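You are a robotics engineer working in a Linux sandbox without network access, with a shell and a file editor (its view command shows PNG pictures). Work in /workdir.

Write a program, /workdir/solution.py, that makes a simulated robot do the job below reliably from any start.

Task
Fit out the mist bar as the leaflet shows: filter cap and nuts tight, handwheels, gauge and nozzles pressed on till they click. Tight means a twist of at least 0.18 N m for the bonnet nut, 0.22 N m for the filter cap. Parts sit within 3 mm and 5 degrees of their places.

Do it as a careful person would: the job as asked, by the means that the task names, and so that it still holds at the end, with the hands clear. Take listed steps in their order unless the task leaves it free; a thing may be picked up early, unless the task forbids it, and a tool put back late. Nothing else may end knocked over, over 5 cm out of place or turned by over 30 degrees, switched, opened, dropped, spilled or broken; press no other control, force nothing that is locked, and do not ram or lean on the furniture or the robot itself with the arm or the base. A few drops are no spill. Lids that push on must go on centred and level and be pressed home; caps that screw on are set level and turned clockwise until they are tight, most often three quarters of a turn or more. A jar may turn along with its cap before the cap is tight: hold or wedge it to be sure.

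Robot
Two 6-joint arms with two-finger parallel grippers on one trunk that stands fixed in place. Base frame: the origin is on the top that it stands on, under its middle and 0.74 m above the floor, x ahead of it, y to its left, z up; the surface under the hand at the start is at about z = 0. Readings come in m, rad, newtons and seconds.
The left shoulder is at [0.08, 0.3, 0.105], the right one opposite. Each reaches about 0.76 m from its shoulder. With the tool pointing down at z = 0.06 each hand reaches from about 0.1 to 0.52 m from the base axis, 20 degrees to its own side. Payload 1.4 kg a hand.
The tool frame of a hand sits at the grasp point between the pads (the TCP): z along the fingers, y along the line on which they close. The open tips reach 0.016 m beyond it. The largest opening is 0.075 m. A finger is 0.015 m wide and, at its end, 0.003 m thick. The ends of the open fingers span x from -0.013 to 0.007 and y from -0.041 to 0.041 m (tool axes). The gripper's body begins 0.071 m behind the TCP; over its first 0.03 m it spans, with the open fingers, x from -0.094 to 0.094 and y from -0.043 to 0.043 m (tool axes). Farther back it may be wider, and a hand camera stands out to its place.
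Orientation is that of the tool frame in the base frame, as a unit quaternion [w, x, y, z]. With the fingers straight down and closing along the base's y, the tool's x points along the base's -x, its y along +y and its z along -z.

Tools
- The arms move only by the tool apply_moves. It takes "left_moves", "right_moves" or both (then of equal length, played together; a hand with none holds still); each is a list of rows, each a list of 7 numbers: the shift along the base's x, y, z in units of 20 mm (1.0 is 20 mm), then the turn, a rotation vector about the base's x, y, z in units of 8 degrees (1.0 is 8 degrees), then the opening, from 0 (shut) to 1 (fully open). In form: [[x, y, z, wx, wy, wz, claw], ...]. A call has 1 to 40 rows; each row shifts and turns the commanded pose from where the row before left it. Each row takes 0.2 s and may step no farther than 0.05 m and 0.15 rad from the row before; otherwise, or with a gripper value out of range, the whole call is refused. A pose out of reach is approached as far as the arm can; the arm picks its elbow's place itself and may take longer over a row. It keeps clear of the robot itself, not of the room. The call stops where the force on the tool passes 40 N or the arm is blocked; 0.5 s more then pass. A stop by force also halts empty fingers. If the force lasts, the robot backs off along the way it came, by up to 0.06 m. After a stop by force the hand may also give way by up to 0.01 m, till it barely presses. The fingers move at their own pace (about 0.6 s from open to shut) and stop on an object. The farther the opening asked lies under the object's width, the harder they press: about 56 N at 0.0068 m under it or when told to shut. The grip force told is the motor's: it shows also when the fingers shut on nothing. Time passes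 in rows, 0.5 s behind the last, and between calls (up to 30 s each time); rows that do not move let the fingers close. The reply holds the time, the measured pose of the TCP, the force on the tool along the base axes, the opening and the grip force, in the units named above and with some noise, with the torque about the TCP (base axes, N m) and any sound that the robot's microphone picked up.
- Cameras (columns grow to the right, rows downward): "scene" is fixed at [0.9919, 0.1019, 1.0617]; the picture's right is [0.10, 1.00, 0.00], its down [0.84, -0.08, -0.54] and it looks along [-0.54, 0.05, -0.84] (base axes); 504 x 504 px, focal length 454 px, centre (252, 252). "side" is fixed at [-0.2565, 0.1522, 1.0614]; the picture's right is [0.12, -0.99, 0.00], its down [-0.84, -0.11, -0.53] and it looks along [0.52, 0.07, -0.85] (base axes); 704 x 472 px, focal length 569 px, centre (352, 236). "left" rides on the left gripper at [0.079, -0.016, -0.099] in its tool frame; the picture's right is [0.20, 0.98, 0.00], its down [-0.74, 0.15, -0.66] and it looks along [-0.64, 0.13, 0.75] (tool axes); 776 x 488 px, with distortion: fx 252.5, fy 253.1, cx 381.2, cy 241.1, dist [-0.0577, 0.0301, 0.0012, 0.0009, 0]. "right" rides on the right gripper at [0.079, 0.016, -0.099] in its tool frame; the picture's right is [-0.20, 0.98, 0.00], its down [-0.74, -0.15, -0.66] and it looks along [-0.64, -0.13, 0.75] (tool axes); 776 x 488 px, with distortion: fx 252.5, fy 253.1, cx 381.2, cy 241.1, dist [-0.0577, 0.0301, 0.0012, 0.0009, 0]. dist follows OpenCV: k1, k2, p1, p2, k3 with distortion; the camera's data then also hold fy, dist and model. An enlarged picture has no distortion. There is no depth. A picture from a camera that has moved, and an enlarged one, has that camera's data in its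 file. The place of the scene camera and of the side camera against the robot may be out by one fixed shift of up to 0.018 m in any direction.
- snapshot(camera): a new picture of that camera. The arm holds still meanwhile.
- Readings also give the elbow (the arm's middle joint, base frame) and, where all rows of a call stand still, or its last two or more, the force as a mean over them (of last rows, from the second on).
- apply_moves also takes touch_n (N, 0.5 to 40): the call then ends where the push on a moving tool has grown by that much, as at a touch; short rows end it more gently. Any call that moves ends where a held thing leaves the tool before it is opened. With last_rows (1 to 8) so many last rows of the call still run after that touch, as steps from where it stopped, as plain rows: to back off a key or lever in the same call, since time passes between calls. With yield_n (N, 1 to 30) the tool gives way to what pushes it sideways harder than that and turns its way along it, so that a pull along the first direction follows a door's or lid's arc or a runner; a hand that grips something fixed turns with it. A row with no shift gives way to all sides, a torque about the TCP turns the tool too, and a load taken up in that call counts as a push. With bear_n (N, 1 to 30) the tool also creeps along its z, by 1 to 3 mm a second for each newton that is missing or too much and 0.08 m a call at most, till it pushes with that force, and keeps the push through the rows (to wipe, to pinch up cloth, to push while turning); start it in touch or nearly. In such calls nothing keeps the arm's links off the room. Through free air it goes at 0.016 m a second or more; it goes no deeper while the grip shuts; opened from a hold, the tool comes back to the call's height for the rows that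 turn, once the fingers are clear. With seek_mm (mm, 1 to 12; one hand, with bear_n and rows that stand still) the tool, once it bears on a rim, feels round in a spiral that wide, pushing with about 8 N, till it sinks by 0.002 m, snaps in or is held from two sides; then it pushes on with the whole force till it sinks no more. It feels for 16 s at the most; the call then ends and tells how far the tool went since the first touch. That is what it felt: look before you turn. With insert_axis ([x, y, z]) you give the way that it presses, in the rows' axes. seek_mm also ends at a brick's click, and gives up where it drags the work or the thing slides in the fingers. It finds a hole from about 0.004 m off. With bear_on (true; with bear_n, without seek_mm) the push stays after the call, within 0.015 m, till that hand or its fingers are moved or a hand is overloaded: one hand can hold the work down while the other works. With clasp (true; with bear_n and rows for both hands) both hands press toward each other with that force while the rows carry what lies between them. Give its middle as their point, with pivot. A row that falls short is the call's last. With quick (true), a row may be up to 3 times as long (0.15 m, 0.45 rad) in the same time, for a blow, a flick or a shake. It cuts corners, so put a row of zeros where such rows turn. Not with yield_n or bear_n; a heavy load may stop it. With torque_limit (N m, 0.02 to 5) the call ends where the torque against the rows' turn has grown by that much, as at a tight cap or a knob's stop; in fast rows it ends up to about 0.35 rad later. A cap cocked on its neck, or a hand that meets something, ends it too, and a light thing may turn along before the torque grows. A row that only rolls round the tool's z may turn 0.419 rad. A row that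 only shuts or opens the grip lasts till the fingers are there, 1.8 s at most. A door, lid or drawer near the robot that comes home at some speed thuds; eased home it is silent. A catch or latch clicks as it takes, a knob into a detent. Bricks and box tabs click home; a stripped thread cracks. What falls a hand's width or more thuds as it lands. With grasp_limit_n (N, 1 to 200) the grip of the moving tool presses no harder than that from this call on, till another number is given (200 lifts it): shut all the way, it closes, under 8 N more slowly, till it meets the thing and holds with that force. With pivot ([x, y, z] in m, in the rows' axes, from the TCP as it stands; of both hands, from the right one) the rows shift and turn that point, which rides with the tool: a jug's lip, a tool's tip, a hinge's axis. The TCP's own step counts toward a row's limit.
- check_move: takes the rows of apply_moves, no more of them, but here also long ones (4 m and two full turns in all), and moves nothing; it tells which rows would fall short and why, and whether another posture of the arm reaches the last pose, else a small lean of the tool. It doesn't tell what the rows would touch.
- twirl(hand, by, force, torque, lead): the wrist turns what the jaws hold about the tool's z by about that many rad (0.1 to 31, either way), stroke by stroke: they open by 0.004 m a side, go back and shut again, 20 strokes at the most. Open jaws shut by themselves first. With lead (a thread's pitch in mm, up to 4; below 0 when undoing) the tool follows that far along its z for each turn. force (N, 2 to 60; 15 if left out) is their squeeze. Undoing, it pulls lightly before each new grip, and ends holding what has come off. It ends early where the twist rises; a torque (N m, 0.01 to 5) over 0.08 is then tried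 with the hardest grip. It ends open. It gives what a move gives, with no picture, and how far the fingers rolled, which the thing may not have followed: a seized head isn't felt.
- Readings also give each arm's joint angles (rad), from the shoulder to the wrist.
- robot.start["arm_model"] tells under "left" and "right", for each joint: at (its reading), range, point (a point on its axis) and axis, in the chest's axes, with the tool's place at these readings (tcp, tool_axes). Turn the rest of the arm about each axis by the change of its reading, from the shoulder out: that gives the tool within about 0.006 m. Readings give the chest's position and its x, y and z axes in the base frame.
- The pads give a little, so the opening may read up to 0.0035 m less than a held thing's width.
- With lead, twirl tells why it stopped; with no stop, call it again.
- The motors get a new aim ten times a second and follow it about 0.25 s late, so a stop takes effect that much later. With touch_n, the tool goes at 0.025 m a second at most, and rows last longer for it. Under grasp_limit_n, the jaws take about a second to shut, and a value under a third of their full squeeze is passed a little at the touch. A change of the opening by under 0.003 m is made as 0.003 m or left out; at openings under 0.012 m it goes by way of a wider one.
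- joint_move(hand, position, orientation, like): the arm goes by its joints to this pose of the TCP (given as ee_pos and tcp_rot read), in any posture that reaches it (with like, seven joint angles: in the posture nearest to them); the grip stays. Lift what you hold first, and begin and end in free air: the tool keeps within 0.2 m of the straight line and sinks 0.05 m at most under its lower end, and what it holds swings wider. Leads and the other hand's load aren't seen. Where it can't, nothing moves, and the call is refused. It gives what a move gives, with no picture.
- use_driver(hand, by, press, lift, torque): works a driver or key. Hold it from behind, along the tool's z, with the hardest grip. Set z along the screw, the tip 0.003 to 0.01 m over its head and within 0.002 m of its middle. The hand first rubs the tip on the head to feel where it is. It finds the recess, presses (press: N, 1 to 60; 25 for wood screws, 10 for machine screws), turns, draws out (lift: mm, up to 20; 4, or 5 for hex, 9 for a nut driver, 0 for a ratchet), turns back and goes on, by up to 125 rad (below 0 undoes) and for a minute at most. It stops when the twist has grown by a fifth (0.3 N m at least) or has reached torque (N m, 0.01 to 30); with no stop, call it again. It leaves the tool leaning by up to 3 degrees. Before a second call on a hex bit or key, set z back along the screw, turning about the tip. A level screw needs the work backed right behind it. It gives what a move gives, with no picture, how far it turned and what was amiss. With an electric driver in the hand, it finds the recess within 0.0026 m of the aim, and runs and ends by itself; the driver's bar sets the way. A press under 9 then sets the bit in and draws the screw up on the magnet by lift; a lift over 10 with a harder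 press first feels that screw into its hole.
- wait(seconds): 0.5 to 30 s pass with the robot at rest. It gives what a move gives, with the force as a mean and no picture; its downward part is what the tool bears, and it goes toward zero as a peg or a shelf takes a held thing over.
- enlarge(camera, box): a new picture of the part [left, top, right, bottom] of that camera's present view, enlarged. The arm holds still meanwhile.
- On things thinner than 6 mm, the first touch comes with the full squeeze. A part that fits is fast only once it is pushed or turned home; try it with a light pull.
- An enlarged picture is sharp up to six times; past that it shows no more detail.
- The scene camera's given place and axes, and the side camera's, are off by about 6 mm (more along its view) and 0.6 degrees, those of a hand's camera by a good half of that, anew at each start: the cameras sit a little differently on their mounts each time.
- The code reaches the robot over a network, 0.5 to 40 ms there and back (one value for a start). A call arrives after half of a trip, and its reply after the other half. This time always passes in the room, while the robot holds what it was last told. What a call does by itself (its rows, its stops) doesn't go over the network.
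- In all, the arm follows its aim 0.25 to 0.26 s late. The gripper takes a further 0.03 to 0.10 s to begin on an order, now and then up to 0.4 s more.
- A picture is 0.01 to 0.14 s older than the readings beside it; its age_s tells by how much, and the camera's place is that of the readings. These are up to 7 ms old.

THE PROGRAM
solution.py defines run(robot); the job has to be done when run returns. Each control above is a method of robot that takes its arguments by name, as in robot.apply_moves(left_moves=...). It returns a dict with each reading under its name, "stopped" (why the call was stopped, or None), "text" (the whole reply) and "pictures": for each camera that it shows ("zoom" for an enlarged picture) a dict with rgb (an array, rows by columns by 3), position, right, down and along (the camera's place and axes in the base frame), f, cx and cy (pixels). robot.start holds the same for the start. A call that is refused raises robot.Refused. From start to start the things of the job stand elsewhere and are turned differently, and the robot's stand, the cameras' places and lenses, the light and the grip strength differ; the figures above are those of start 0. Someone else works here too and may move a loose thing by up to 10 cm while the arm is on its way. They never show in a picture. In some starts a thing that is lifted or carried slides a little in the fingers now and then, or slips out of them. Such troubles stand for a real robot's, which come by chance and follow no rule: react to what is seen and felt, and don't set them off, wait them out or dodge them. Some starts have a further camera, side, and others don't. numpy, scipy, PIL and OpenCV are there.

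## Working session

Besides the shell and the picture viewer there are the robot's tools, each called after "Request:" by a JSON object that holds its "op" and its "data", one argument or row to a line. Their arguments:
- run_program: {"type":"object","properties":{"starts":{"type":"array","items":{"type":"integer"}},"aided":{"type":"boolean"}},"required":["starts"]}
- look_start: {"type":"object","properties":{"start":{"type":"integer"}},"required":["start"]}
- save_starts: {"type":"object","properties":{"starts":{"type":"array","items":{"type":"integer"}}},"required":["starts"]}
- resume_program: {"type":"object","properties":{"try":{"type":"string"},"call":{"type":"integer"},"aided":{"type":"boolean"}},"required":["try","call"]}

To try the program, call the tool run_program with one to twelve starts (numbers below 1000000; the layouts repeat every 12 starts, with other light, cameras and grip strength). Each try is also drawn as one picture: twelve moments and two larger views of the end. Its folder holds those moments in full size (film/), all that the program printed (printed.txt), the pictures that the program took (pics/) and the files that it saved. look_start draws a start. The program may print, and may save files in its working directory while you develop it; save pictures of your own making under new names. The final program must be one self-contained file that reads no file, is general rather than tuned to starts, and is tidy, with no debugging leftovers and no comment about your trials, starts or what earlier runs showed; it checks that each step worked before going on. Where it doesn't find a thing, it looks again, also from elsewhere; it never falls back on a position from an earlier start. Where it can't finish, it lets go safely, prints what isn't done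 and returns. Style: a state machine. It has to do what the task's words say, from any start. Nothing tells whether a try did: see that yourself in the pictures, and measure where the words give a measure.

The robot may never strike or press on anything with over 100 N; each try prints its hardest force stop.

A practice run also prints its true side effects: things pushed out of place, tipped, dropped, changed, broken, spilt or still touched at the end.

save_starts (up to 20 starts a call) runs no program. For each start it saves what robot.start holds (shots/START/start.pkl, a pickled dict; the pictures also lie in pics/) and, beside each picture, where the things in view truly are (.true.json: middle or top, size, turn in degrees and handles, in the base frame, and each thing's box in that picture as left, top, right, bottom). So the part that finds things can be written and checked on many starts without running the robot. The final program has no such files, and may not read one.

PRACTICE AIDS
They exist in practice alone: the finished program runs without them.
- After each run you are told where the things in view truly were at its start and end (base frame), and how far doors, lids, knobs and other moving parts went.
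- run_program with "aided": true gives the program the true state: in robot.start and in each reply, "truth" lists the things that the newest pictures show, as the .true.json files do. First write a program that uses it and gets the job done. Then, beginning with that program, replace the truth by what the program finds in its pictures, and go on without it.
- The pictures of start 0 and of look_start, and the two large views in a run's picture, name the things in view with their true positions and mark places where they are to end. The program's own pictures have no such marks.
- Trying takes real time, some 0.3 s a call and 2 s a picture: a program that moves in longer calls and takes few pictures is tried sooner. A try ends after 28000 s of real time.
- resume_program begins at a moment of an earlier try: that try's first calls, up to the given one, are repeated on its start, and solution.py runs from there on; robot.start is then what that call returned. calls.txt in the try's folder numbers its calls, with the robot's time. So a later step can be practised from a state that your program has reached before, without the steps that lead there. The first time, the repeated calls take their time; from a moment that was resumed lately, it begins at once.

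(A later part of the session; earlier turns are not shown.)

```bash
cd /workdir && cat src/h_find.py
```

```text
# ---------------------------------------------------------------- what is where

CELLS = np.array(list(itertools.product(np.arange(-0.6, 0.72, 0.025), np.arange(-0.37, 0.31, 0.025), [0.01])))


class Thing:
    """A loose thing, where it was last seen, and how far off that may be."""

    def __init__(self, kind, pose, sightings=0):
        self.kind, self.solids, self.pose = kind, kind.solids, pose
        self.blur, self.sightings, self.absences = 0.01, sightings, 0
        self.level = self.middle[2]

    @property
    def middle(self):
        return carry(self.pose, self.kind.middle)

    @property
    def lying(self):
        return abs(self.pose[2, 2]) < 0.7

    @property
    def askew(self):
        return angle_between(self.righted()[:3, 2], self.pose[:3, 2]) > 2.5 * DEG

    def righted(self):
        """Its pose, tilted about its middle to the nearest of the ways in which it rests on a level top."""
        axis = self.pose[:3, 2]
        rest = min(self.kind.rests, key=lambda rest: abs(rest[2, 2] - axis[2]))
        turn = turn_onto(axis, np.r_[axis[:2] / (norm(axis[:2]) + 1e-9) * rest[0, 2], rest[2, 2]])
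        return frame(turn, self.middle) @ shifted(self.pose, -self.middle)


class Scene:
    """The arms, the bar with what has been fitted to it, and the loose things."""

    def __init__(self, robot):
        self.calibration = Calibration()
        self.arms = [Arm(robot, side, self.calibration) for side in SIDES]
        self.loose, self.fitted, self.astray = [], [], set()
        self.unseen = np.ones(len(CELLS))
        self.floor = 0.1

    @property
    def bar(self):
        return self.calibration.bar()

    def all_of(self, kind):
        return [thing for thing in self.loose if thing.kind is kind]

    def spare(self, kind):
        """How many more of a kind are known than there should be."""
        return sum(thing.kind is kind for thing in self.loose + self.fitted) - kind.count

    def other(self, arm):
        return self.arms[arm is self.arms[0]]

    def look(self, arm, points=None, margin=0.01, closest=6, slip=None):
        """A picture from a hand. `slip` is how far the arm's readings are known to be off in this posture."""
        view = arm.look(points, margin, closest)
        view.other_joints = self.other(arm).joints
        if slip is not None:
            view.pose, view.slip = inverse(slip) @ view.pose, slip
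        return view

    def robot_in(self, view):
        """The robot's own bodies as they stood when a picture was taken."""
        arm, other = view.arm, self.other(view.arm)
        tool = view.pose @ inverse(arm.camera_in_tool())
        bodies = [Body(fingers(view.gap) + PALM, tool), Body(STAND, np.eye(4))]
        for side, joints in ((arm.side, arm.true(view.reading)), (other.side, view.other_joints)):
            links = link_poses(side, joints)
            bodies += [Body(ARM_FOOT, frame(None, shoulder(side) * [1, 1, 0]))] + [Body(solids, links[i]) for i, solids in LIMBS]
        bodies.append(Body(fingers(OPEN) + PALM + WRIST, links[-1]))
        return bodies + ([Body(arm.held.solids, tool @ arm.held.in_tool)] if arm.held else [])

    def fixed(self, bar):
        return [Body(BAR + HOSE + WALL, bar)] + [Body(thing.solids, bar @ thing.pose) for thing in self.fitted]

    def see_fingers(self, view):
        """Learns the camera's mount from the fingers in a picture."""
        def seen(state):
            return view.pose @ inverse(view.arm.camera_in_tool(state))

        def guess(pose, reach):
            line, doubt = unit(pose[:3, 3] - view.pose[:3, 3]), doubt_about(view.pose, pose, 4 * MM, 6 * MM)
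            fits = [Fit(view, Body(solids, shifted(pose, line * by * reach)), palm, doubt, reach) for by in (0, -0.35, 0.35, -0.7, 0.7)]
            return max(fits, key=lambda fit: fit.match).pose

        solids, palm = fingers(view.gap), [Body(PALM, seen(None))]
        return self.calibration.learn(view, solids, seen, palm, doubt_of(0.3 * MM, 0.25 * DEG), guess, 0.56)

    def spot_bar(self, views):
        """Finds the bar by its row of coloured sockets."""
        best, found = 0.0, None
        for view in views:
            backdrop = Backdrop(view, self.robot_in(view))
            blue, orange = ([view.on_level(pixel, 0.045)[0] for pixel, _, _ in backdrop.spots(HUES.index(hue), 2.5 * MM)]
                            for hue in ("blue", "orange"))
            for a, b, end in itertools.product(blue, orange, (0, 3)):
                if abs(norm(a - b) - 0.07) < 0.018:
                    along = (b - a) * (1 if end == 0 else -1)
                    pose = frame(rot_z(math.atan2(along[1], along[0])), a * [1, 1, 0]) @ inverse(at_mm(*NOZZLES_AT[end][0]))
                    pose = backdrop.slide(BAR_SKIN, pose, 0.015, 5 * DEG, (0.07, 0.03, 0))
                    (gain,), (agree,), (seen,) = backdrop.rate(BAR_SKIN, pose[None])
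                    if agree > 0.3 and seen > 0.5 and gain * agree > best:
                        best, found = gain * agree, pose
        if found is not None:
            self.calibration.state[:3] = *found[:2, 3], math.atan2(found[1, 0], found[0, 0])
        return found is not None

    def spot_leaflet(self, views):
        """Looks for the leaflet behind the bar, where all views show a white sheet."""
        backdrops, eyes = [Backdrop(view, self.robot_in(view) + self.fixed(self.bar)) for view in views], [[view.pose[:3, 3]] for view in views]
        place, steps = np.array([0.05, 0.19, 0]), np.array(list(itertools.product(range(-3, 4), range(-2, 3), range(-2, 3))))
        for size in (1, 0.5, 0.2, 0.08):
            places = place + size * steps * [0.05, 0.025, 5 * DEG]
            poses = self.bar @ frames(turns(2, places[:, 2]), places * [1, 1, 0])
            _, agree, seen = np.swapaxes([backdrop.rate(LEAFLET.skin, poses) for backdrop in backdrops], 0, 1)
            far = np.linalg.norm(eyes - (poses @ np.r_[LEAFLET.middle, 1])[:, :3], axis=-1)
            best = np.argmax((agree * seen * (far.mean(1, keepdims=True) / far) ** 2).sum(0))
            place = places[best]
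        if (agree * seen)[:, best].sum() > 0.65 * max(seen[:, best].sum(), 2):
            self.admit(Thing(LEAFLET, poses[best], 1))

    def see_bar(self, view):
        """Learns from the bar in a picture, and shifts the view so that it agrees with the bar's pose."""
        def seen(state):
            return view.pose @ inverse(view.arm.camera(view.reading, state)) @ self.calibration.bar(state)

        def guess(pose, reach):
            return pose if reach < 6 * MM else Backdrop(view, others).slide(BAR_SKIN, pose, 3 * reach, 4 * DEG, (0.05, 0.03, 0))

        view.pose = view.arm.camera(view.reading)
        others = self.robot_in(view) + self.fixed(self.bar)[1:] + [Body(HOSE, self.bar)] + self.loose
        noise = doubt_about(view.pose, self.bar, 0.5 * MM, 0.17 * DEG) + doubt_of(0.3 * MM, 0.08 * DEG)
        fit = self.calibration.learn(view, BAR, seen, others, noise, guess)
        view.pose = view.arm.camera(view.reading) if fit is None else self.bar @ inverse(fit.pose) @ view.pose
        view.slip = view.arm.camera(view.reading) @ inverse(view.pose)
        slopes = self.calibration.slopes(seen)[3:]
        view.waver = 0.002 + (fit is None) * 0.002 + math.sqrt(np.trace(slopes @ self.calibration.doubt @ slopes.T))
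        return fit

    def gap_to_props(self, kind, pose):
        """How far a part is from the bar and the other things on which it may lean."""
        props = [Body(BAR + HOSE, self.bar)] + [thing for thing in self.loose if thing.kind in FIXTURES]
        return clearance(placed(pose, part_balls(kind)), [obstacle for prop in props for obstacle in obstacles_of(prop)])

    def measure(self, view, thing, others, sag=0.0):
        """Fits a resting thing to a view: as lying level or, where it may lean on something and that fits better, as tilted.
        Unless the camera's height is in doubt by some sag, it is slid along the line of sight to what it rests on."""
        kind, sight = thing.kind, thing.middle - view.pose[:3, 3]
        down, reach = (not sag) * sight / max(-sight[2], 0.5 * norm(sight)), 2 * MM + 3 * norm(sight) / view.f
        if kind in FIXTURES:
            doubt = doubt_of([0.01, 0.01, MM], np.array([0.3, 0.3, 6]) * DEG)
        else:
            doubt = doubt_of([5 * MM, 5 * MM, sag or MM], np.array([0.4, 0.4, 10 if thing.lying else 0.4]) * DEG)
        level = shifted(thing.righted(), (-UP if sag else down) * (thing.middle[2] - thing.level))
        fit = Fit(view, Body(thing.solids, level), others, doubt, reach, thing.righted())
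        fit.pose = shifted(fit.pose, down * (carry(fit.pose, kind.middle)[2] - thing.level))
        if kind in PARTS and (thing.askew or thing.lying and self.gap_to_props(kind, thing.pose) < 3 * MM + sag):
            leaning = Fit(view, thing, others, doubt_of(np.array([5, 5, 4]) * MM, np.array([8, 8, 10]) * DEG), reach)
            if leaning.match > fit.match + 0.07:
                fit, lowest = leaning, carry(leaning.pose, kind.skin.points)[:, 2].min()
                fit.pose = shifted(fit.pose, down * lowest * (lowest < 9 * MM))
        sound = fit.match > 0.4 and fit.points > 6
        if sound:
            thing.pose, thing.blur = fit.pose, blur_at(view, thing)
        return fit.match * sound

    def find_again(self, view, thing):
        """Measures a thing from near, about where it is expected, level or else propped up, and tells whether it is there.
        What it seems to lie too high or too low is put down to the arm, and the view is shifted by that."""
        kind, before = thing.kind, thing.pose
        others = self.robot_in(view) + self.fixed(self.bar) + self.beside(thing)
        backdrop, best, middle = Backdrop(view, others), (0.8, before, thing.blur), frame(None, thing.middle)
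        turn = 6 * DEG * thing.lying

        def guesses():
            yield before, 1.45
            yield backdrop.slide(kind.skin, before, 0.012, turn, kind.middle), 1.35
            for tilt in (0.3 * DEG, 12 * DEG):
                for pose in backdrop.likely(kind.skin, before, doubt_about(middle, before, [0.01, 0.01, 0.005], [tilt, tilt, turn + tilt])):
                    yield pose, 1.25
            yield backdrop.slide(kind.skin, before, 0.035, 2 * turn, kind.middle), 0

        for thing.pose, enough in guesses():
            match = self.measure(view, thing, others, 4 * MM) and self.measure(view, thing, others, 4 * MM)
            _, (agree,), (seen,) = backdrop.rate(kind.skin, thing.pose[None])
            note('again', kind.name, enough, match, agree, (thing.pose - before)[:3, 3] * 1e3)  #D
            credible = seen > 0.3 and (match or abs(thing.middle[2] - middle[2, 3]) < MM and not (kind is GAUGE and before[2, 2] > 0.7))
            score = (max(match, 0.15) + agree - 0.2 * thing.askew * (not thing.lying)) * bool(credible)
            best = max(best, (score, thing.pose, thing.blur), key=lambda found: found[0])
            if best[0] > enough:
                break
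        found, thing.pose, thing.blur = best[0] > 0.8, *best[1:]
        lowest = carry(thing.pose, kind.skin.points)[:, 2].min()
        rise = np.clip(-lowest * (lowest < 9 * MM) if thing.askew else thing.level - thing.middle[2], -0.012, 0.012) * UP
        thing.pose, view.pose, view.slip = shifted(thing.pose, rise), shifted(view.pose, rise), view.slip @ frame(None, -rise)
        thing.sightings += found
        return found

    def miss(self, place, reach=0.13):
        """Notes that something may lie unseen near a place."""
        self.unseen[np.linalg.norm(carry(self.bar, CELLS)[:, :2] - place[:2], axis=1) < reach] = 4

    def see_seat(self, view, seat):
        """Shifts a view so that it agrees with the post of a seat and with what stands on it. Tells whether that worked."""
        def here(pose):
            return norm(pose[:2, 3] - seat.pose[:2, 3]) < 5 * MM and pose[2, 2] > 0.9

        solids = [solid for solid in BAR if isinstance(solid, Lathe) and here(solid.pose)]
        others = [Body([solid for solid in BAR + HOSE + WALL if solid not in solids], self.bar)] + self.robot_in(view) + self.loose
        others += [Body(thing.solids, self.bar @ thing.pose) for thing in self.fitted if not here(thing.pose)]
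        solids += [thing.solids[0].moved(thing.pose) for thing in self.fitted if here(thing.pose)]
        mouth = self.bar @ shifted(seat.pose, (seat.entry - seat.home) * UP)
        fit = Fit(view, Body(solids, self.bar), others, doubt_about(mouth, self.bar, 1.2 * MM, 0.3 * DEG), 4 * MM)
        note('seat', round(fit.match, 2), round(fit.points), (carry(inverse(mouth) @ fit.pose @ inverse(self.bar), mouth[:3, 3])) * 1e3)  #D
        shot(view, 'seat', [Body(solids, fit.pose)], others)  #D
        if fit.match > 0.35 and fit.points > 15:
            view.pose = self.bar @ inverse(fit.pose) @ view.pose
            view.slip = view.arm.camera(view.reading) @ inverse(view.pose)
        return fit.match > 0.35 and fit.points > 15

    def see_held(self, view, slant):
        """Fits the held part, which may be out of line with the pads by about a slant, to a view. Tells whether that worked,
        or else whether its hues plainly show it to be where it was."""
        arm, held = view.arm, view.arm.held
        tool = view.pose @ inverse(arm.camera_in_tool())
        others = self.robot_in(view)[:-1] + self.fixed(self.bar) + self.loose
        pose, pinch = tool @ held.in_tool, tool @ frame(None, (0, 0, 0.009))
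        fits = [Fit(view, Body(held.solids, pose), others, doubt_about(pinch, pose, np.array([1.5, 0.5, 1.5]) * MM, np.array([1, 4, 1]) * DEG), 3 * MM)]
        plain = False
        if fits[0].match < 0.6:
            backdrop, doubt = Backdrop(view, others), doubt_about(pinch, pose, np.array([6, 0.7, 6]) * MM, [slant, 14 * DEG, slant])
            fits += [Fit(view, Body(held.solids, pose), others, doubt, 4 * MM, guess) for guess in backdrop.likely(held.kind.skin, pose, doubt)]
            agrees = backdrop.rate(held.kind.skin, np.array([fit.pose for fit in fits] + [pose]))[1]
            for fit, agree in zip(fits, agrees):
                fit.match *= agrees.max() < 0.75 or agree > agrees.max() - 0.15
            plain = agrees[-1] > 0.9
        fit = max(fits, key=lambda fit: (fit.match + 0.1 * (fit is fits[0])) * fit.points ** 0.3)
        note('held', fits.index(fit) + 1, round(fit.match, 2), round(fit.points), step_between(held.in_tool, inverse(tool) @ fit.pose) * 1e3, plain)  #D
        shot(view, 'held', [Body(held.solids, fit.pose)], others)  #D
        sound = fit.match > 0.45 and fit.points > 15
        if sound:
            apart = step_between(fits[0].pose, fit.pose)
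            held.in_tool = inverse(tool) @ (fit if apart @ fit.knowledge @ apart > 15 ** 2 else fits[0]).pose
        return sound or plain

    def see_fitted(self, view, thing):
        """Measures a part that has been let go on its seat. Tells whether it is there."""
        others = self.robot_in(view) + self.fixed(self.bar)
        fits, guesses = [], [(shifted(thing.pose, higher * MM * UP), 1 + higher / 2) for higher in (0, 6, 14)]
        if thing.kind is RING:
            guesses[1:] = [(thing.pose @ frame(rot_z(spin)) @ frame(rot_x(18 * DEG), (0, -1.3 * MM, 0.011)), 6) for spin in SPINS[::3]]
        for pose, tilt in guesses:
            fits.append(Fit(view, Body(thing.solids, pose), others, doubt_of(np.array([0.8, 0.8, 4]) * MM, tilt * DEG), 4 * MM))
            note('fitted', tilt, fits[-1].match, fits[-1].points, step_between(thing.pose, fits[-1].pose) * 1e3)  #D
            if fits[-1].match > 0.7:
                break
        fit = max(fits, key=lambda fit: fit.match * fit.points ** 0.3)
        shot(view, 'fitted', [Body(thing.solids, fit.pose)], others)  #D
        if fit.match > 0.45 and fit.points > 12:
            thing.pose = fit.pose
        return thing.pose is fit.pose

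    def notice(self, view, groups=(FIXTURES, PARTS), sure=None):
        """Follows up the known loose things in a picture, but for one that is sure, and looks for new ones."""
        fixed = self.robot_in(view) + self.fixed(self.bar)
        backdrop = Backdrop(view, fixed)
        for kinds in groups:
            known = [thing for thing in self.loose if thing.kind in kinds]
            for thing in sorted(known, key=lambda thing: norm(thing.middle - view.pose[:3, 3])):
                if thing is sure or self.follow_up(backdrop, thing, fixed):
                    backdrop.add(thing, thing.kind)
                else:
                    self.loose.remove(thing)
                    self.miss(thing.middle, 0.13 * (thing.sightings > 1))
            for hue in dict.fromkeys(kind.hue for kind in kinds):
                self.discover(backdrop, hue, [kind for kind in kinds if hue in self.marks(kind)], fixed)
        for twins in itertools.combinations(list(self.loose), 2):
            if twins[0].kind is twins[1].kind and norm(twins[0].middle - twins[1].middle) < 8 * MM and set(twins) <= set(self.loose):
                self.loose.remove(twins[twins[1] is not sure])
        for rack, ring in itertools.product(self.all_of(SMALL_RACK), self.all_of(RING)):
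            if carry(inverse(rack.pose), ring.middle)[0] < 0 and ring.pose[2, 3] > 0.9 * PEG_STEP:
                rack.pose = rack.pose @ frame(rot_z(math.pi))
        if PARTS in groups:
            self.cover(backdrop)

    def cover(self, backdrop):
        """Notes which places of the table a picture has shown."""
        view, cells = backdrop.view, carry(self.bar, CELLS)
        sight = sight_of(view, cells, view.zoom)
        pixels = np.where(sight[:, None] > 0, view.project(cells)[0], 0).astype(int) // backdrop.GRAIN
        bare = backdrop.paint[pixels[:, 1], pixels[:, 0]] == PAINT["table"]
        near = np.linalg.norm(cells - view.pose[:3, 3], axis=1) < backdrop.far[pixels[:, 1], pixels[:, 0]] + 0.03
        self.unseen *= 1 - sight * np.where(bare, 0.9, np.where(near, 0.7, 0.15))
        view.open_cells = (sight > 0) & bare

    def beside(self, thing):
        return [other for other in self.loose if other is not thing and norm(other.middle - thing.middle) < other.kind.reach + thing.kind.reach + 0.08]

    def follow_up(self, backdrop, thing, fixed):
        """Tells whether a thing may still be where it was, and takes its pose from this picture if that is the better one."""
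        view, kind = backdrop.view, thing.kind
        blur = blur_at(view, thing)
        _, (agree,), (seen,) = backdrop.rate(kind.skin, thing.pose[None])
        if seen < 0.45 or blur > 0.008:
            return True
        pose = thing.pose
        if agree < 0.8:
            pose = backdrop.slide(kind.skin, pose, 1.5 * (thing.blur + blur), 5 * DEG * (thing.lying or kind in FIXTURES), kind.middle)
            agree = backdrop.rate(kind.skin, pose[None])[1][0]
        if agree < (0.6 if kind in FIXTURES else 0.25):
            proven = thing.sightings > 1
            return seen < 0.7 or blur > max((2.5 - proven) * thing.blur, 0.004) or proven and agree > (0.2 if kind in FIXTURES else -0.1)
        thing.sightings += 1
        if blur < 1.1 * thing.blur and seen > 0.6:
            before, thing.pose = thing.pose, pose
            if not self.measure(view, thing, fixed + self.beside(thing)):
                thing.pose = before
        return True

    def marks(self, kind):
        """The hues by which a kind is spotted. A gauge that has fallen over may show only its brass stem."""
        return [kind.hue] + [CARTRIDGE.hue] * (kind is GAUGE and kind in self.astray)

    def discover(self, backdrop, hue, kinds, fixed):
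        """Tries some kinds on each spot of a hue that nothing known explains."""
        view, tried = backdrop.view, []
        for _ in range(12):
            spots = [spot for spot in backdrop.spots(hue, 0.3 * min(kind.spot for kind in kinds))
                     if all(norm(spot[0] - pixel) > 4 for pixel in tried) and on_top(self.bar, spot[2])]
            if not spots:
                return
            pixel, size, place = max(spots, key=lambda spot: spot[1])
            tried.append(pixel)
            guesses = [self.guess(backdrop, kind, rest, level, hue, pixel) for kind in kinds if 0.3 < size / kind.spot < 7
                       for rest, level in self.ways_to_rest(kind, place)]
            for _, thing in sorted(filter(None, guesses), key=lambda guess: -guess[0])[:2]:
                if self.measure(view, thing, fixed + self.beside(thing)) and self.admit(thing):
                    backdrop.add(thing, thing.kind)
                    break

    def level_at(self, place):
        """The height of the table, the plate or the rack under a place."""
        tops = obstacles_of(Body(BAR[:1], self.bar)) + [obstacles_of(rack)[0] for rack in self.loose if rack.kind in RACKS]
        return max([2 * top.half[2] for top in tops if top.distance(np.array([[*place[:2], top.pose[2, 3]]]))[0] < 0], default=0.0)

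    def ways_to_rest(self, kind, place):
        """The rests and levels in which a kind is looked for near a place: the unusual ones only if one has gone astray."""
        ways = [(kind.rests[0], PEG_STEP * (kind is RING))]
        if kind in self.astray or kind in (BLUE, ORANGE):
            ways += [(rest, level) for rest in kind.rests for level in {0.0, self.level_at(place)}][kind is not RING:]
        return ways

    def admit(self, thing):
        """Takes in a new thing unless it would be inside another; of two that clash, one that is missing or seen better stays."""
        def depth_in(body):
            points = carry(thing.pose, thing.kind.skin.points[::3])
            return -min(obstacle.distance(points).min() for obstacle in obstacles_of(body))

        if max(map(depth_in, self.fixed(self.bar))) > 4 * MM + thing.blur:
            return False
        leaflets = [Body(EASEL, leaflet.pose) for leaflet in self.all_of(LEAFLET)]
        if thing.kind in PARTS and any(under(easel, thing.middle) for easel in leaflets):
            return False
        clashes = [other for other in self.beside(thing) if (other.kind in PARTS) == (thing.kind in PARTS) and (
            depth_in(other) > 3 * MM or norm(other.middle - thing.middle) < 0.7 * min(other.kind.reach, thing.kind.reach))]
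        rivals = [other for other in clashes if not self.spare(other.kind) > 0 > self.spare(thing.kind)]
        if any(other.blur * (1.2 if other.kind is thing.kind else 0.6) < thing.blur for other in rivals):
            return any(other.kind is thing.kind for other in clashes)
        self.loose = [other for other in self.loose if other not in clashes] + [thing]
        if thing.kind is LEAFLET:
            self.loose = [other for other in self.loose if other is thing or not under(Body(EASEL, thing.pose), other.middle)]
        return True

    def guess(self, backdrop, kind, rest, level, hue, pixel):
        """The pose in which a kind, resting in one way, best explains a spot, if that is a likely one."""
        view, skin = backdrop.view, kind.skin
        round_ = isinstance(kind, PartKind) and abs(rest[2, 2]) > 0.7
        poses = frames(turns(2, np.arange(0, 360, 360 if round_ else 15) * DEG), [0, 0, level]) @ rest
        keys = np.flatnonzero(LIKENESS[skin.paint, hue] > 0)
        keys = keys[np.linspace(0, len(keys) - 1, 60 if round_ else 16).astype(int)]
        points = skin.points[keys] @ np.swapaxes(poses[:, :3, :3], 1, 2) + poses[:, None, :3, 3]
        shifts = view.on_level(np.tile(pixel, (points[..., 0].size, 1)), points[..., 2].ravel()) - points.reshape(-1, 3)
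        poses = frames(np.eye(3), shifts) @ poses.repeat(len(keys), 0)
        pose = poses[np.argmax(backdrop.rate(skin, poses)[0])]
        pose = backdrop.slide(skin, pose, 0.3 * kind.reach, 0 if round_ else 8 * DEG, kind.middle)
        (gain,), (agree,), (seen,) = backdrop.rate(skin, pose[None])
        thing = Thing(kind, pose)
        if agree < 0.5 or seen < 0.55 or gain < 0.25 * backdrop.area(skin, pose) or blur_at(view, thing) > 0.008:
            return None
        if level not in (0, PEG_STEP) and abs(level - self.level_at(thing.middle)) > 2 * MM:
            return None
        return gain * agree * (1 if rest is kind.rests[0] else 0.85), thing


def on_top(bar, place):
    x, y, _ = carry(inverse(bar), place)
    by_foot = min(clearance(np.r_[place, 0][None], foot_guard(side)) for side in SIDES) < 0.012
    return -0.7 < x < 0.8 and -0.42 < y < 0.33 and place[2] < 0.03 and not by_foot


def under(body, place):
    return obstacles_of(body)[0].distance(place[None])[0] < 0


def blur_at(view, thing):
    """How far off a thing's place may be when it is taken from this view."""
    toward = view.pose[:3, 3] - thing.middle
    return 0.4 * MM + norm(toward) * (0.5 * view.waver + 0.001 + 0.7 / view.f) / max(unit(toward)[2], 0.2) ** 0.7


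def sight_of(view, cells, zoom=1.0):
    """How well (0 to 1) a view shows each of some places on the table."""
    pixels, depth = view.project(cells)
    toward = view.pose[:3, 3] - cells
    return (view.shows(pixels, 20) & (depth > 0.03)) * np.clip(toward[:, 2] / (toward ** 2).sum(1) * zoom ** 0.7 / 2.2, 0, 1) ** 2


def past_fingers(view, points):
    """Which points a whole picture from the hand shows above or beside the fingers."""
    pixels, depth = view.project(points)
    across, down = np.abs(pixels[:, 0] / view.width - 0.5), pixels[:, 1] / view.height
    return view.shows(pixels, 20) & (depth > 0.03) & ((down < 0.4) | (across > 0.3))
```

```bash
cd /workdir && cat src/i_plan.py src/f_room.py; cat dev/resume.py dev/pm.py
```

```text
# ---------------------------------------------------------------- routes

PARKED = np.array([0, -0.72, 1.85, 1.44, 0, 0])
STAND_GUARD = obstacles_of(Body(STAND[:2], np.eye(4)), 3 * MM) + obstacles_of(Body(STAND[2:], np.eye(4)), 0.014)


def foot_guard(side):
    """The room round an arm's foot that the robot keeps its hands out of."""
    foot = frame(None, shoulder(side) * [1, 1, 0])
    return [Obstacle(foot, (0.031, 0.108, 0.053)), Obstacle(foot, (0.037, 0.101, 0.02), 3 * MM), Obstacle(foot, (0, 0.093), 0.058)]


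def arm_guard(side, joints):
    """The room round one arm, and round the stand, that the other arm keeps out of."""
    links = link_poses(side, joints)
    bodies = [Body(PALM + WRIST + fingers(OPEN), links[-1])] + [Body(solids, links[i]) for i, solids in LIMBS]
    return [obstacle for body in bodies for obstacle in obstacles_of(body, 0.03)] + STAND_GUARD + foot_guard(side)


PARKED_GUARDS = {side: arm_guard(side, PARKED) for side in SIDES}


class Room:
    """What one arm has to keep clear of, and by what share it may cut into the usual margins."""

    def __init__(self, scene, arm, leave_out=(), slack=0.0):
        self.scene, self.arm, self.side, self.slack = scene, arm, arm.side, slack
        other = scene.other(arm)
        self.other_now, self.other_parked = arm_guard(other.side, other.joints), PARKED_GUARDS[other.side]
        self.foot = foot_guard(arm.side)
        bar = scene.bar
        self.things = obstacles_of(Body(BAR, bar)) + obstacles_of(Body(HOSE + WALL, bar), 3 * MM)
        for thing in scene.fitted:
            self.things += [] if thing in leave_out else obstacles_of(Body(thing.solids, bar @ thing.pose))
        for thing in scene.loose:
            self.things += [] if thing in leave_out else obstacles_of(thing, 0.6 * thing.blur + 2 * MM * (thing.kind is LEAFLET))
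        if not scene.all_of(LEAFLET):
            self.things += obstacles_of(Body(LEAFLET.solids, bar @ at_mm(40, 150)), 0.04) + obstacles_of(Body(LEAFLET.solids, bar @ at_mm(40, 220)), 0.06)

    def from_robot(self, joints, tool_balls, other):
        """The clearance between the hand and the rest of the robot, which goes by its readings."""
        joints = joints - self.arm.bias(0)
        links = link_poses(self.side, joints)
        hand = placed(links[-1], tool_balls)
        local = (hand[..., :3] - links[1][..., None, :3, 3]) @ links[1][..., :3, :3]
        local[..., 2] -= np.clip(local[..., 2], 0, 0.26)
        own = (np.linalg.norm(local + [7 * MM, 0, 0], axis=-1) - hand[..., 3] - 0.047).min(-1)
        return np.minimum(own, np.minimum(clearance(hand, self.foot, 0.05), clearance(arm_balls(self.side, joints, tool_balls), other, 0.05)))

    def clear(self, joints, tool_balls):
        """The clearance of each set of joint angles from things, and its height over the table."""
        balls = arm_balls(self.side, joints, tool_balls)
        return (np.minimum(clearance(balls, self.things), self.from_robot(joints, tool_balls, self.other_now) + 8 * MM),
                height_over_table(balls[..., :len(tool_balls), :]) - self.scene.floor)

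    def tool_balls(self):
        arm = self.arm
        balls = hand_balls(self.side, max(arm.gap, arm.opening))
        return np.r_[balls, placed(arm.held.in_tool, part_balls(arm.held.kind))] if arm.held else balls

    def route(self, start, goal):
        """Joint angles to pass on a free way between two sets of them, or None."""
        balls, chance = self.tool_balls(), np.random.default_rng(0)
        ends = np.array([start, goal])
        spare, places = np.minimum(*self.clear(ends, balls)), tool_pose(self.side, ends)[:, :3, 3]

        def free(a, b, widening):
            joints = np.linspace(a, b, 2 + int(np.abs(b - a) @ [40, 40, 35, 20, 15, 10]))
            away = np.linalg.norm(tool_pose(self.side, joints)[:, None, :3, 3] - places, axis=-1)
            needed = np.minimum((spare - 1.5 * MM + widening * np.maximum(away - 0.01, 0)).min(1), 0.022)
            return (np.minimum(*self.clear(joints, balls)) > needed).all()

        def way_out(end, attempt):
            if attempt == 0:
                return self.arm.solve(self.arm.raised(tool_pose(self.side, end), 0.06))[0]
            if attempt < 5:
                return end - [0, 0.12 * attempt, 0, 0, 0, 0]
            return (end + (PARKED - end) * [0, 1, 1, 1, 1, 1] * chance.uniform(0, 0.9)
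                    + chance.normal([0, -0.1, -0.15, 0, 0, 0], [0.2, 0.15, 0.3, 0.2, 0.2, 0.3]))

        if free(start, goal, 0.17):
            return [goal]
        exits = [[[start]], [[goal]]]
        for widening, attempt in itertools.product((0.17, 0.08, 0.02), range(40)):
            for found, others in zip(exits, exits[::-1]):
                stem = found[min(attempt % 2, len(found) - 1)]
                way = stem + [np.clip(way_out(stem[-1], attempt), LOWEST + 0.08, HIGHEST - 0.08)]
                if free(*way[-2:], widening):
                    found.append(way)
                    for other in others[:1] + others[1:][-3:]:
                        if free(way[-1], other[-1], widening):
                            return (way + other[::-1] if found is exits[0] else other + way[::-1])[1:]
        return None

    def permits(self, *legs):
        """Tells whether the arm may follow some legs. Near its own body the robot is asked."""
        return self.from_robot(self.arm.rows_of(legs), self.tool_balls(), self.other_now).min() > 0.03 or self.arm.reaches(*legs)

    def travel(self, goal, onward=(), **options):
        """Takes the arm to joint angles by a free way, if it may go on from there along some legs. Tells whether it got there."""
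        legs = [(via, FAST) for via in self.route(self.arm.joints, goal) or ()]
        return bool(legs) and self.permits(*legs, *onward) and self.arm.follow(*legs, **options)

    def outlooks(self, chance, count=400):
        """Postures, high and clear of everything, from which the hand may look at the table."""
        joints = chance.uniform([-1.7, -0.6, 0.6, 0.6, -0.7, -1.9], [1.7, 1.0, 2.3, 1.45, 0.7, 1.9], (count, 6))
        joints = joints[tool_pose(self.side, joints)[:, 2, 2] < -0.45]
        beside, height = self.clear(joints, self.tool_balls())
        return joints[(beside > 0.028) & (height > 0.025) & (height + self.scene.floor > 0.1)]

    def camera_view(self, joints):
        return View(self.arm.lens, tool_pose(self.side, joints) @ self.arm.camera_in_tool())


# ---------------------------------------------------------------- clearance

def balls_along(start, end, radius, last=None):
    """Balls (middle and radius, from mm) that fill a rod or a cone."""
    last = radius if last is None else last
    count = 1 + math.ceil(norm(np.subtract(end, start)) / max(0.55 * (radius + last), 3.5))
    return np.linspace([*start, radius], [*end, last], count) * MM


FINGER_BALLS = np.concatenate([
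    balls_along((6.5, 1.5, 14.5), (6.5, 2.5, -5), 1.6, 2.6), balls_along((0, 1.5, 14.5), (-3, 2.5, -5), 1.6, 2.6),
    balls_along((-6.5, 1.5, 14.5), (-23, 2.5, -5), 1.6, 2.6), balls_along((5, 4, -10), (4, 6, -25), 4, 6),
    balls_along((-25, 4, -10), (-36, 6, -25), 4, 6), balls_along((-10, 4, -10), (-16, 6, -25), 4, 6),
    balls_along((2, 9, -35), (0, 15, -54), 9, 14), balls_along((-44, 8, -36), (-88, 8, -60), 8, 7),
    balls_along((-25, 15, -52), (-60, 15, -56), 14, 12), balls_along((6, 27, -60), (-88, 22, -61), 6)])
PALM_BALLS = np.concatenate([
    *(balls_along((x, -34, -80), (x, 34, -80), 14) for x in (-6, -32, -58, -81)),
    balls_along((-44, 0, -105), (-44, 0, -150), 31), balls_along((-80, 0, -100), (-80, 0, -106), 17)])
CAMERA_BALLS = np.concatenate([balls_along((-5, 4, -119), (72, 15, -112), 7), [[0.086, 0.017, -0.108, 0.016]]])
ARM_BALLS = ((1, balls_along((0, 0, 60), (0, 0, 264), 42)), (2, balls_along((-55, 0, 30), (-60, 0, 245), 36)),
             (3, balls_along((0, 0, 0), (0, 0, 74), 40)))


def hand_balls(side, gap):
    finger = FINGER_BALLS + [0, gap / 2, 0, 0]
    return np.r_[finger, finger * [1, -1, 1, 1], PALM_BALLS, CAMERA_BALLS * [1, -SIDES[side], 1, 1]]


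def part_balls(kind):
    """Balls that roughly fill a part."""
    balls = []
    for radius, low, high in kind.solids[0].drums:
        size = np.clip((high - low) / 2, 3 * MM, radius)
        turn = np.arange(10) * math.pi / 5 if radius - size > 1.5 * MM else np.zeros(1)
        for z in np.linspace(min(low + size, (low + high) / 2), max(high - size, (low + high) / 2), math.ceil((high - low) / size / 1.5)):
            out = (radius - size) * (len(turn) > 1)
            balls += [(out * math.cos(a), out * math.sin(a), z, radius - out) for a in turn]
    return np.array(balls)


def placed(poses, balls):
    """Balls carried to each of the poses."""
    middles = balls[:, :3] @ np.swapaxes(poses[..., :3, :3], -1, -2) + poses[..., None, :3, 3]
    return np.concatenate([middles, np.broadcast_to(balls[:, 3:], middles.shape[:-1] + (1,))], -1)


def arm_balls(side, joints, tool_balls):
    poses = link_poses(side, joints)
    return np.concatenate([placed(poses[-1], tool_balls)] + [placed(poses[i], balls) for i, balls in ARM_BALLS], -2)


class Obstacle:
    """A box (three half sizes) or a drum about its z (radius and half height), with a margin for doubt."""

    def __init__(self, pose, half, margin=0.0):
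        self.pose, self.half, self.margin = pose, np.array(half, float), margin
        self.extent = np.abs(pose[:3, :3]) @ self.half[[0, -2, -1]] + margin

    def distance(self, points):
        local = (points - self.pose[:3, 3]) @ self.pose[:3, :3]
        if len(self.half) == 2:
            local = np.c_[np.hypot(local[:, 0], local[:, 1]), local[:, 2]]
        over = np.abs(local) - self.half
        return np.linalg.norm(np.maximum(over, 0), axis=1) + np.minimum(over.max(1), 0) - self.margin


def obstacles_of(body, margin=0.0):
    found = []
    for solid in body.solids:
        pose = body.pose @ solid.pose
        if isinstance(solid, Hull):
            found.append(Obstacle(pose @ frame(None, solid.middle), np.ptp(solid.corners, axis=0) / 2, margin))
        else:
            found += [Obstacle(pose @ frame(None, (0, 0, (low + high) / 2)), (radius, (high - low) / 2), margin)
                      for radius, low, high in solid.drums]
    return found


def clearance(balls, obstacles, most=0.03):
    """The least distance between each set of balls and the obstacles, up to `most`."""
    flat = balls.reshape(-1, 4)
    least = np.full(len(flat), most)
    low, high = (flat[:, :3] - flat[:, 3:] - most).T.copy(), (flat[:, :3] + flat[:, 3:] + most).T.copy()
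    lowest, highest = low.min(1), high.max(1)
    for obstacle in obstacles:
        a, b = obstacle.pose[:3, 3] - obstacle.extent, obstacle.pose[:3, 3] + obstacle.extent
        if (b < lowest).any() or (a > highest).any():
            continue
        near = np.flatnonzero((low[0] < b[0]) & (high[0] > a[0]) & (low[1] < b[1]) & (high[1] > a[1]) & (low[2] < b[2]))
        if len(near):
            least[near] = np.minimum(least[near], obstacle.distance(flat[near, :3]) - flat[near, 3])
    return least.reshape(balls.shape[:-1]).min(-1)


def height_over_table(balls):
    return (balls[..., 2] - balls[..., 3]).min(-1)
"""go(robot,[(checkpoint, first state or None, stop)...]): picks the checkpoint whose readings match robot.start"""
from drive import *
def go(robot,cases):
    def gap(c):
        job=ckpt.load('/workdir/runs/'+c[0],None)[0]
        return min(norm(np.subtract(a.reply[a.side+'_ee_pos'],robot.start[a.side+'_ee_pos'])) if a.side+'_ee_pos' in robot.start else 9 for a in job.scene.arms) if 0 else sum(norm(np.subtract(a.reply[a.side+'_ee_pos'],robot.start[a.side+'_ee_pos'])) for a in job.scene.arms if a.side+'_ee_pos' in robot.start)
    path,first,stop=min(cases,key=gap) if 'left_ee_pos' in robot.start else cases[0]
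    print(path); drive(robot,resume='/workdir/runs/'+path,setup=first if callable(first) else lambda job:first,stop=stop)
def fitted(kind,n=1,limit=400):
    t=[]
    def stop(job,name):
        if DBG.spy.t: t.append(DBG.spy.t)
        return sum(x.kind is kind for x in job.scene.fitted)>=n or t and t[-1]-t[0]>limit
    return stop
def afresh(left):
    """setup for a try without checkpoints: everything counts as fitted but the seats STEPS[i][j] in left"""
    def setup(job):
        keep=[STEPS[i][j] for i,j in left]
        job.scene.fitted=[Thing(s.kind,s.pose) for step in STEPS for s in step if s not in keep]
        job.todo=[[s for s in step if s in keep] for step in STEPS]
    return setup
def restart(robot,key,lift=None):
    """gives a resumed robot a full start again; prints the true things whose name holds key"""
    r=robot.wait(seconds=0.5); r['pictures']={}
    for side in SIDES:
        s=robot.snapshot(camera=side); r['pictures'][side]=s['pictures'][side]
        T=s.get('truth') or []; T=T.get('things',[]) if isinstance(T,dict) else T
        print(side,r[side+'_ee_pos'],r[side+'_tcp_rot'],r[side+'_finger_gap'],r[side+'_joint angles'],[(t.get('centre'),t.get('yaw')) for t in T if key in t['name']])
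    if lift:
        robot.apply_moves(**{lift+'_moves':[[-0.2,0,1,0,0,0,0.4]]*7}); return restart(robot,key)
    robot.start=r
def adrift(setup):
    def both(job):
        setup(job)
        for a in job.scene.arms: a.adrift=True
    return both
"""pm.py RUN_start first last [cols width]: montage of the program's pictures by file number"""
import sys,glob,os,json
from PIL import Image,ImageDraw
d='/workdir/runs/'+sys.argv[1]+'/pics/'; a,b=int(sys.argv[2]),int(sys.argv[3])
cols=int(sys.argv[4]) if len(sys.argv)>4 else 6; w=int(sys.argv[5]) if len(sys.argv)>5 else 250; h=w*3//4
fs=sorted((int(os.path.basename(f).split('_')[0]),f) for f in glob.glob(d+'*.png')); fs=[x for x in fs if a<=x[0]<=b]
m=Image.new('RGB',(cols*w,-(-len(fs)//cols)*h))
for i,(n,f) in enumerate(fs):
    im=Image.open(f).convert('RGB'); im.thumbnail((w,h)); m.paste(im,(i%cols*w,i//cols*h))
    j=json.load(open(f[:-3]+'json')); ImageDraw.Draw(m).text((i%cols*w+2,i//cols*h+2),f"{n} {[round(x,2) for x in j['position']]}",fill=(255,255,0))
m.save('/workdir/v/m.png'); print(len(fs),m.size)
```

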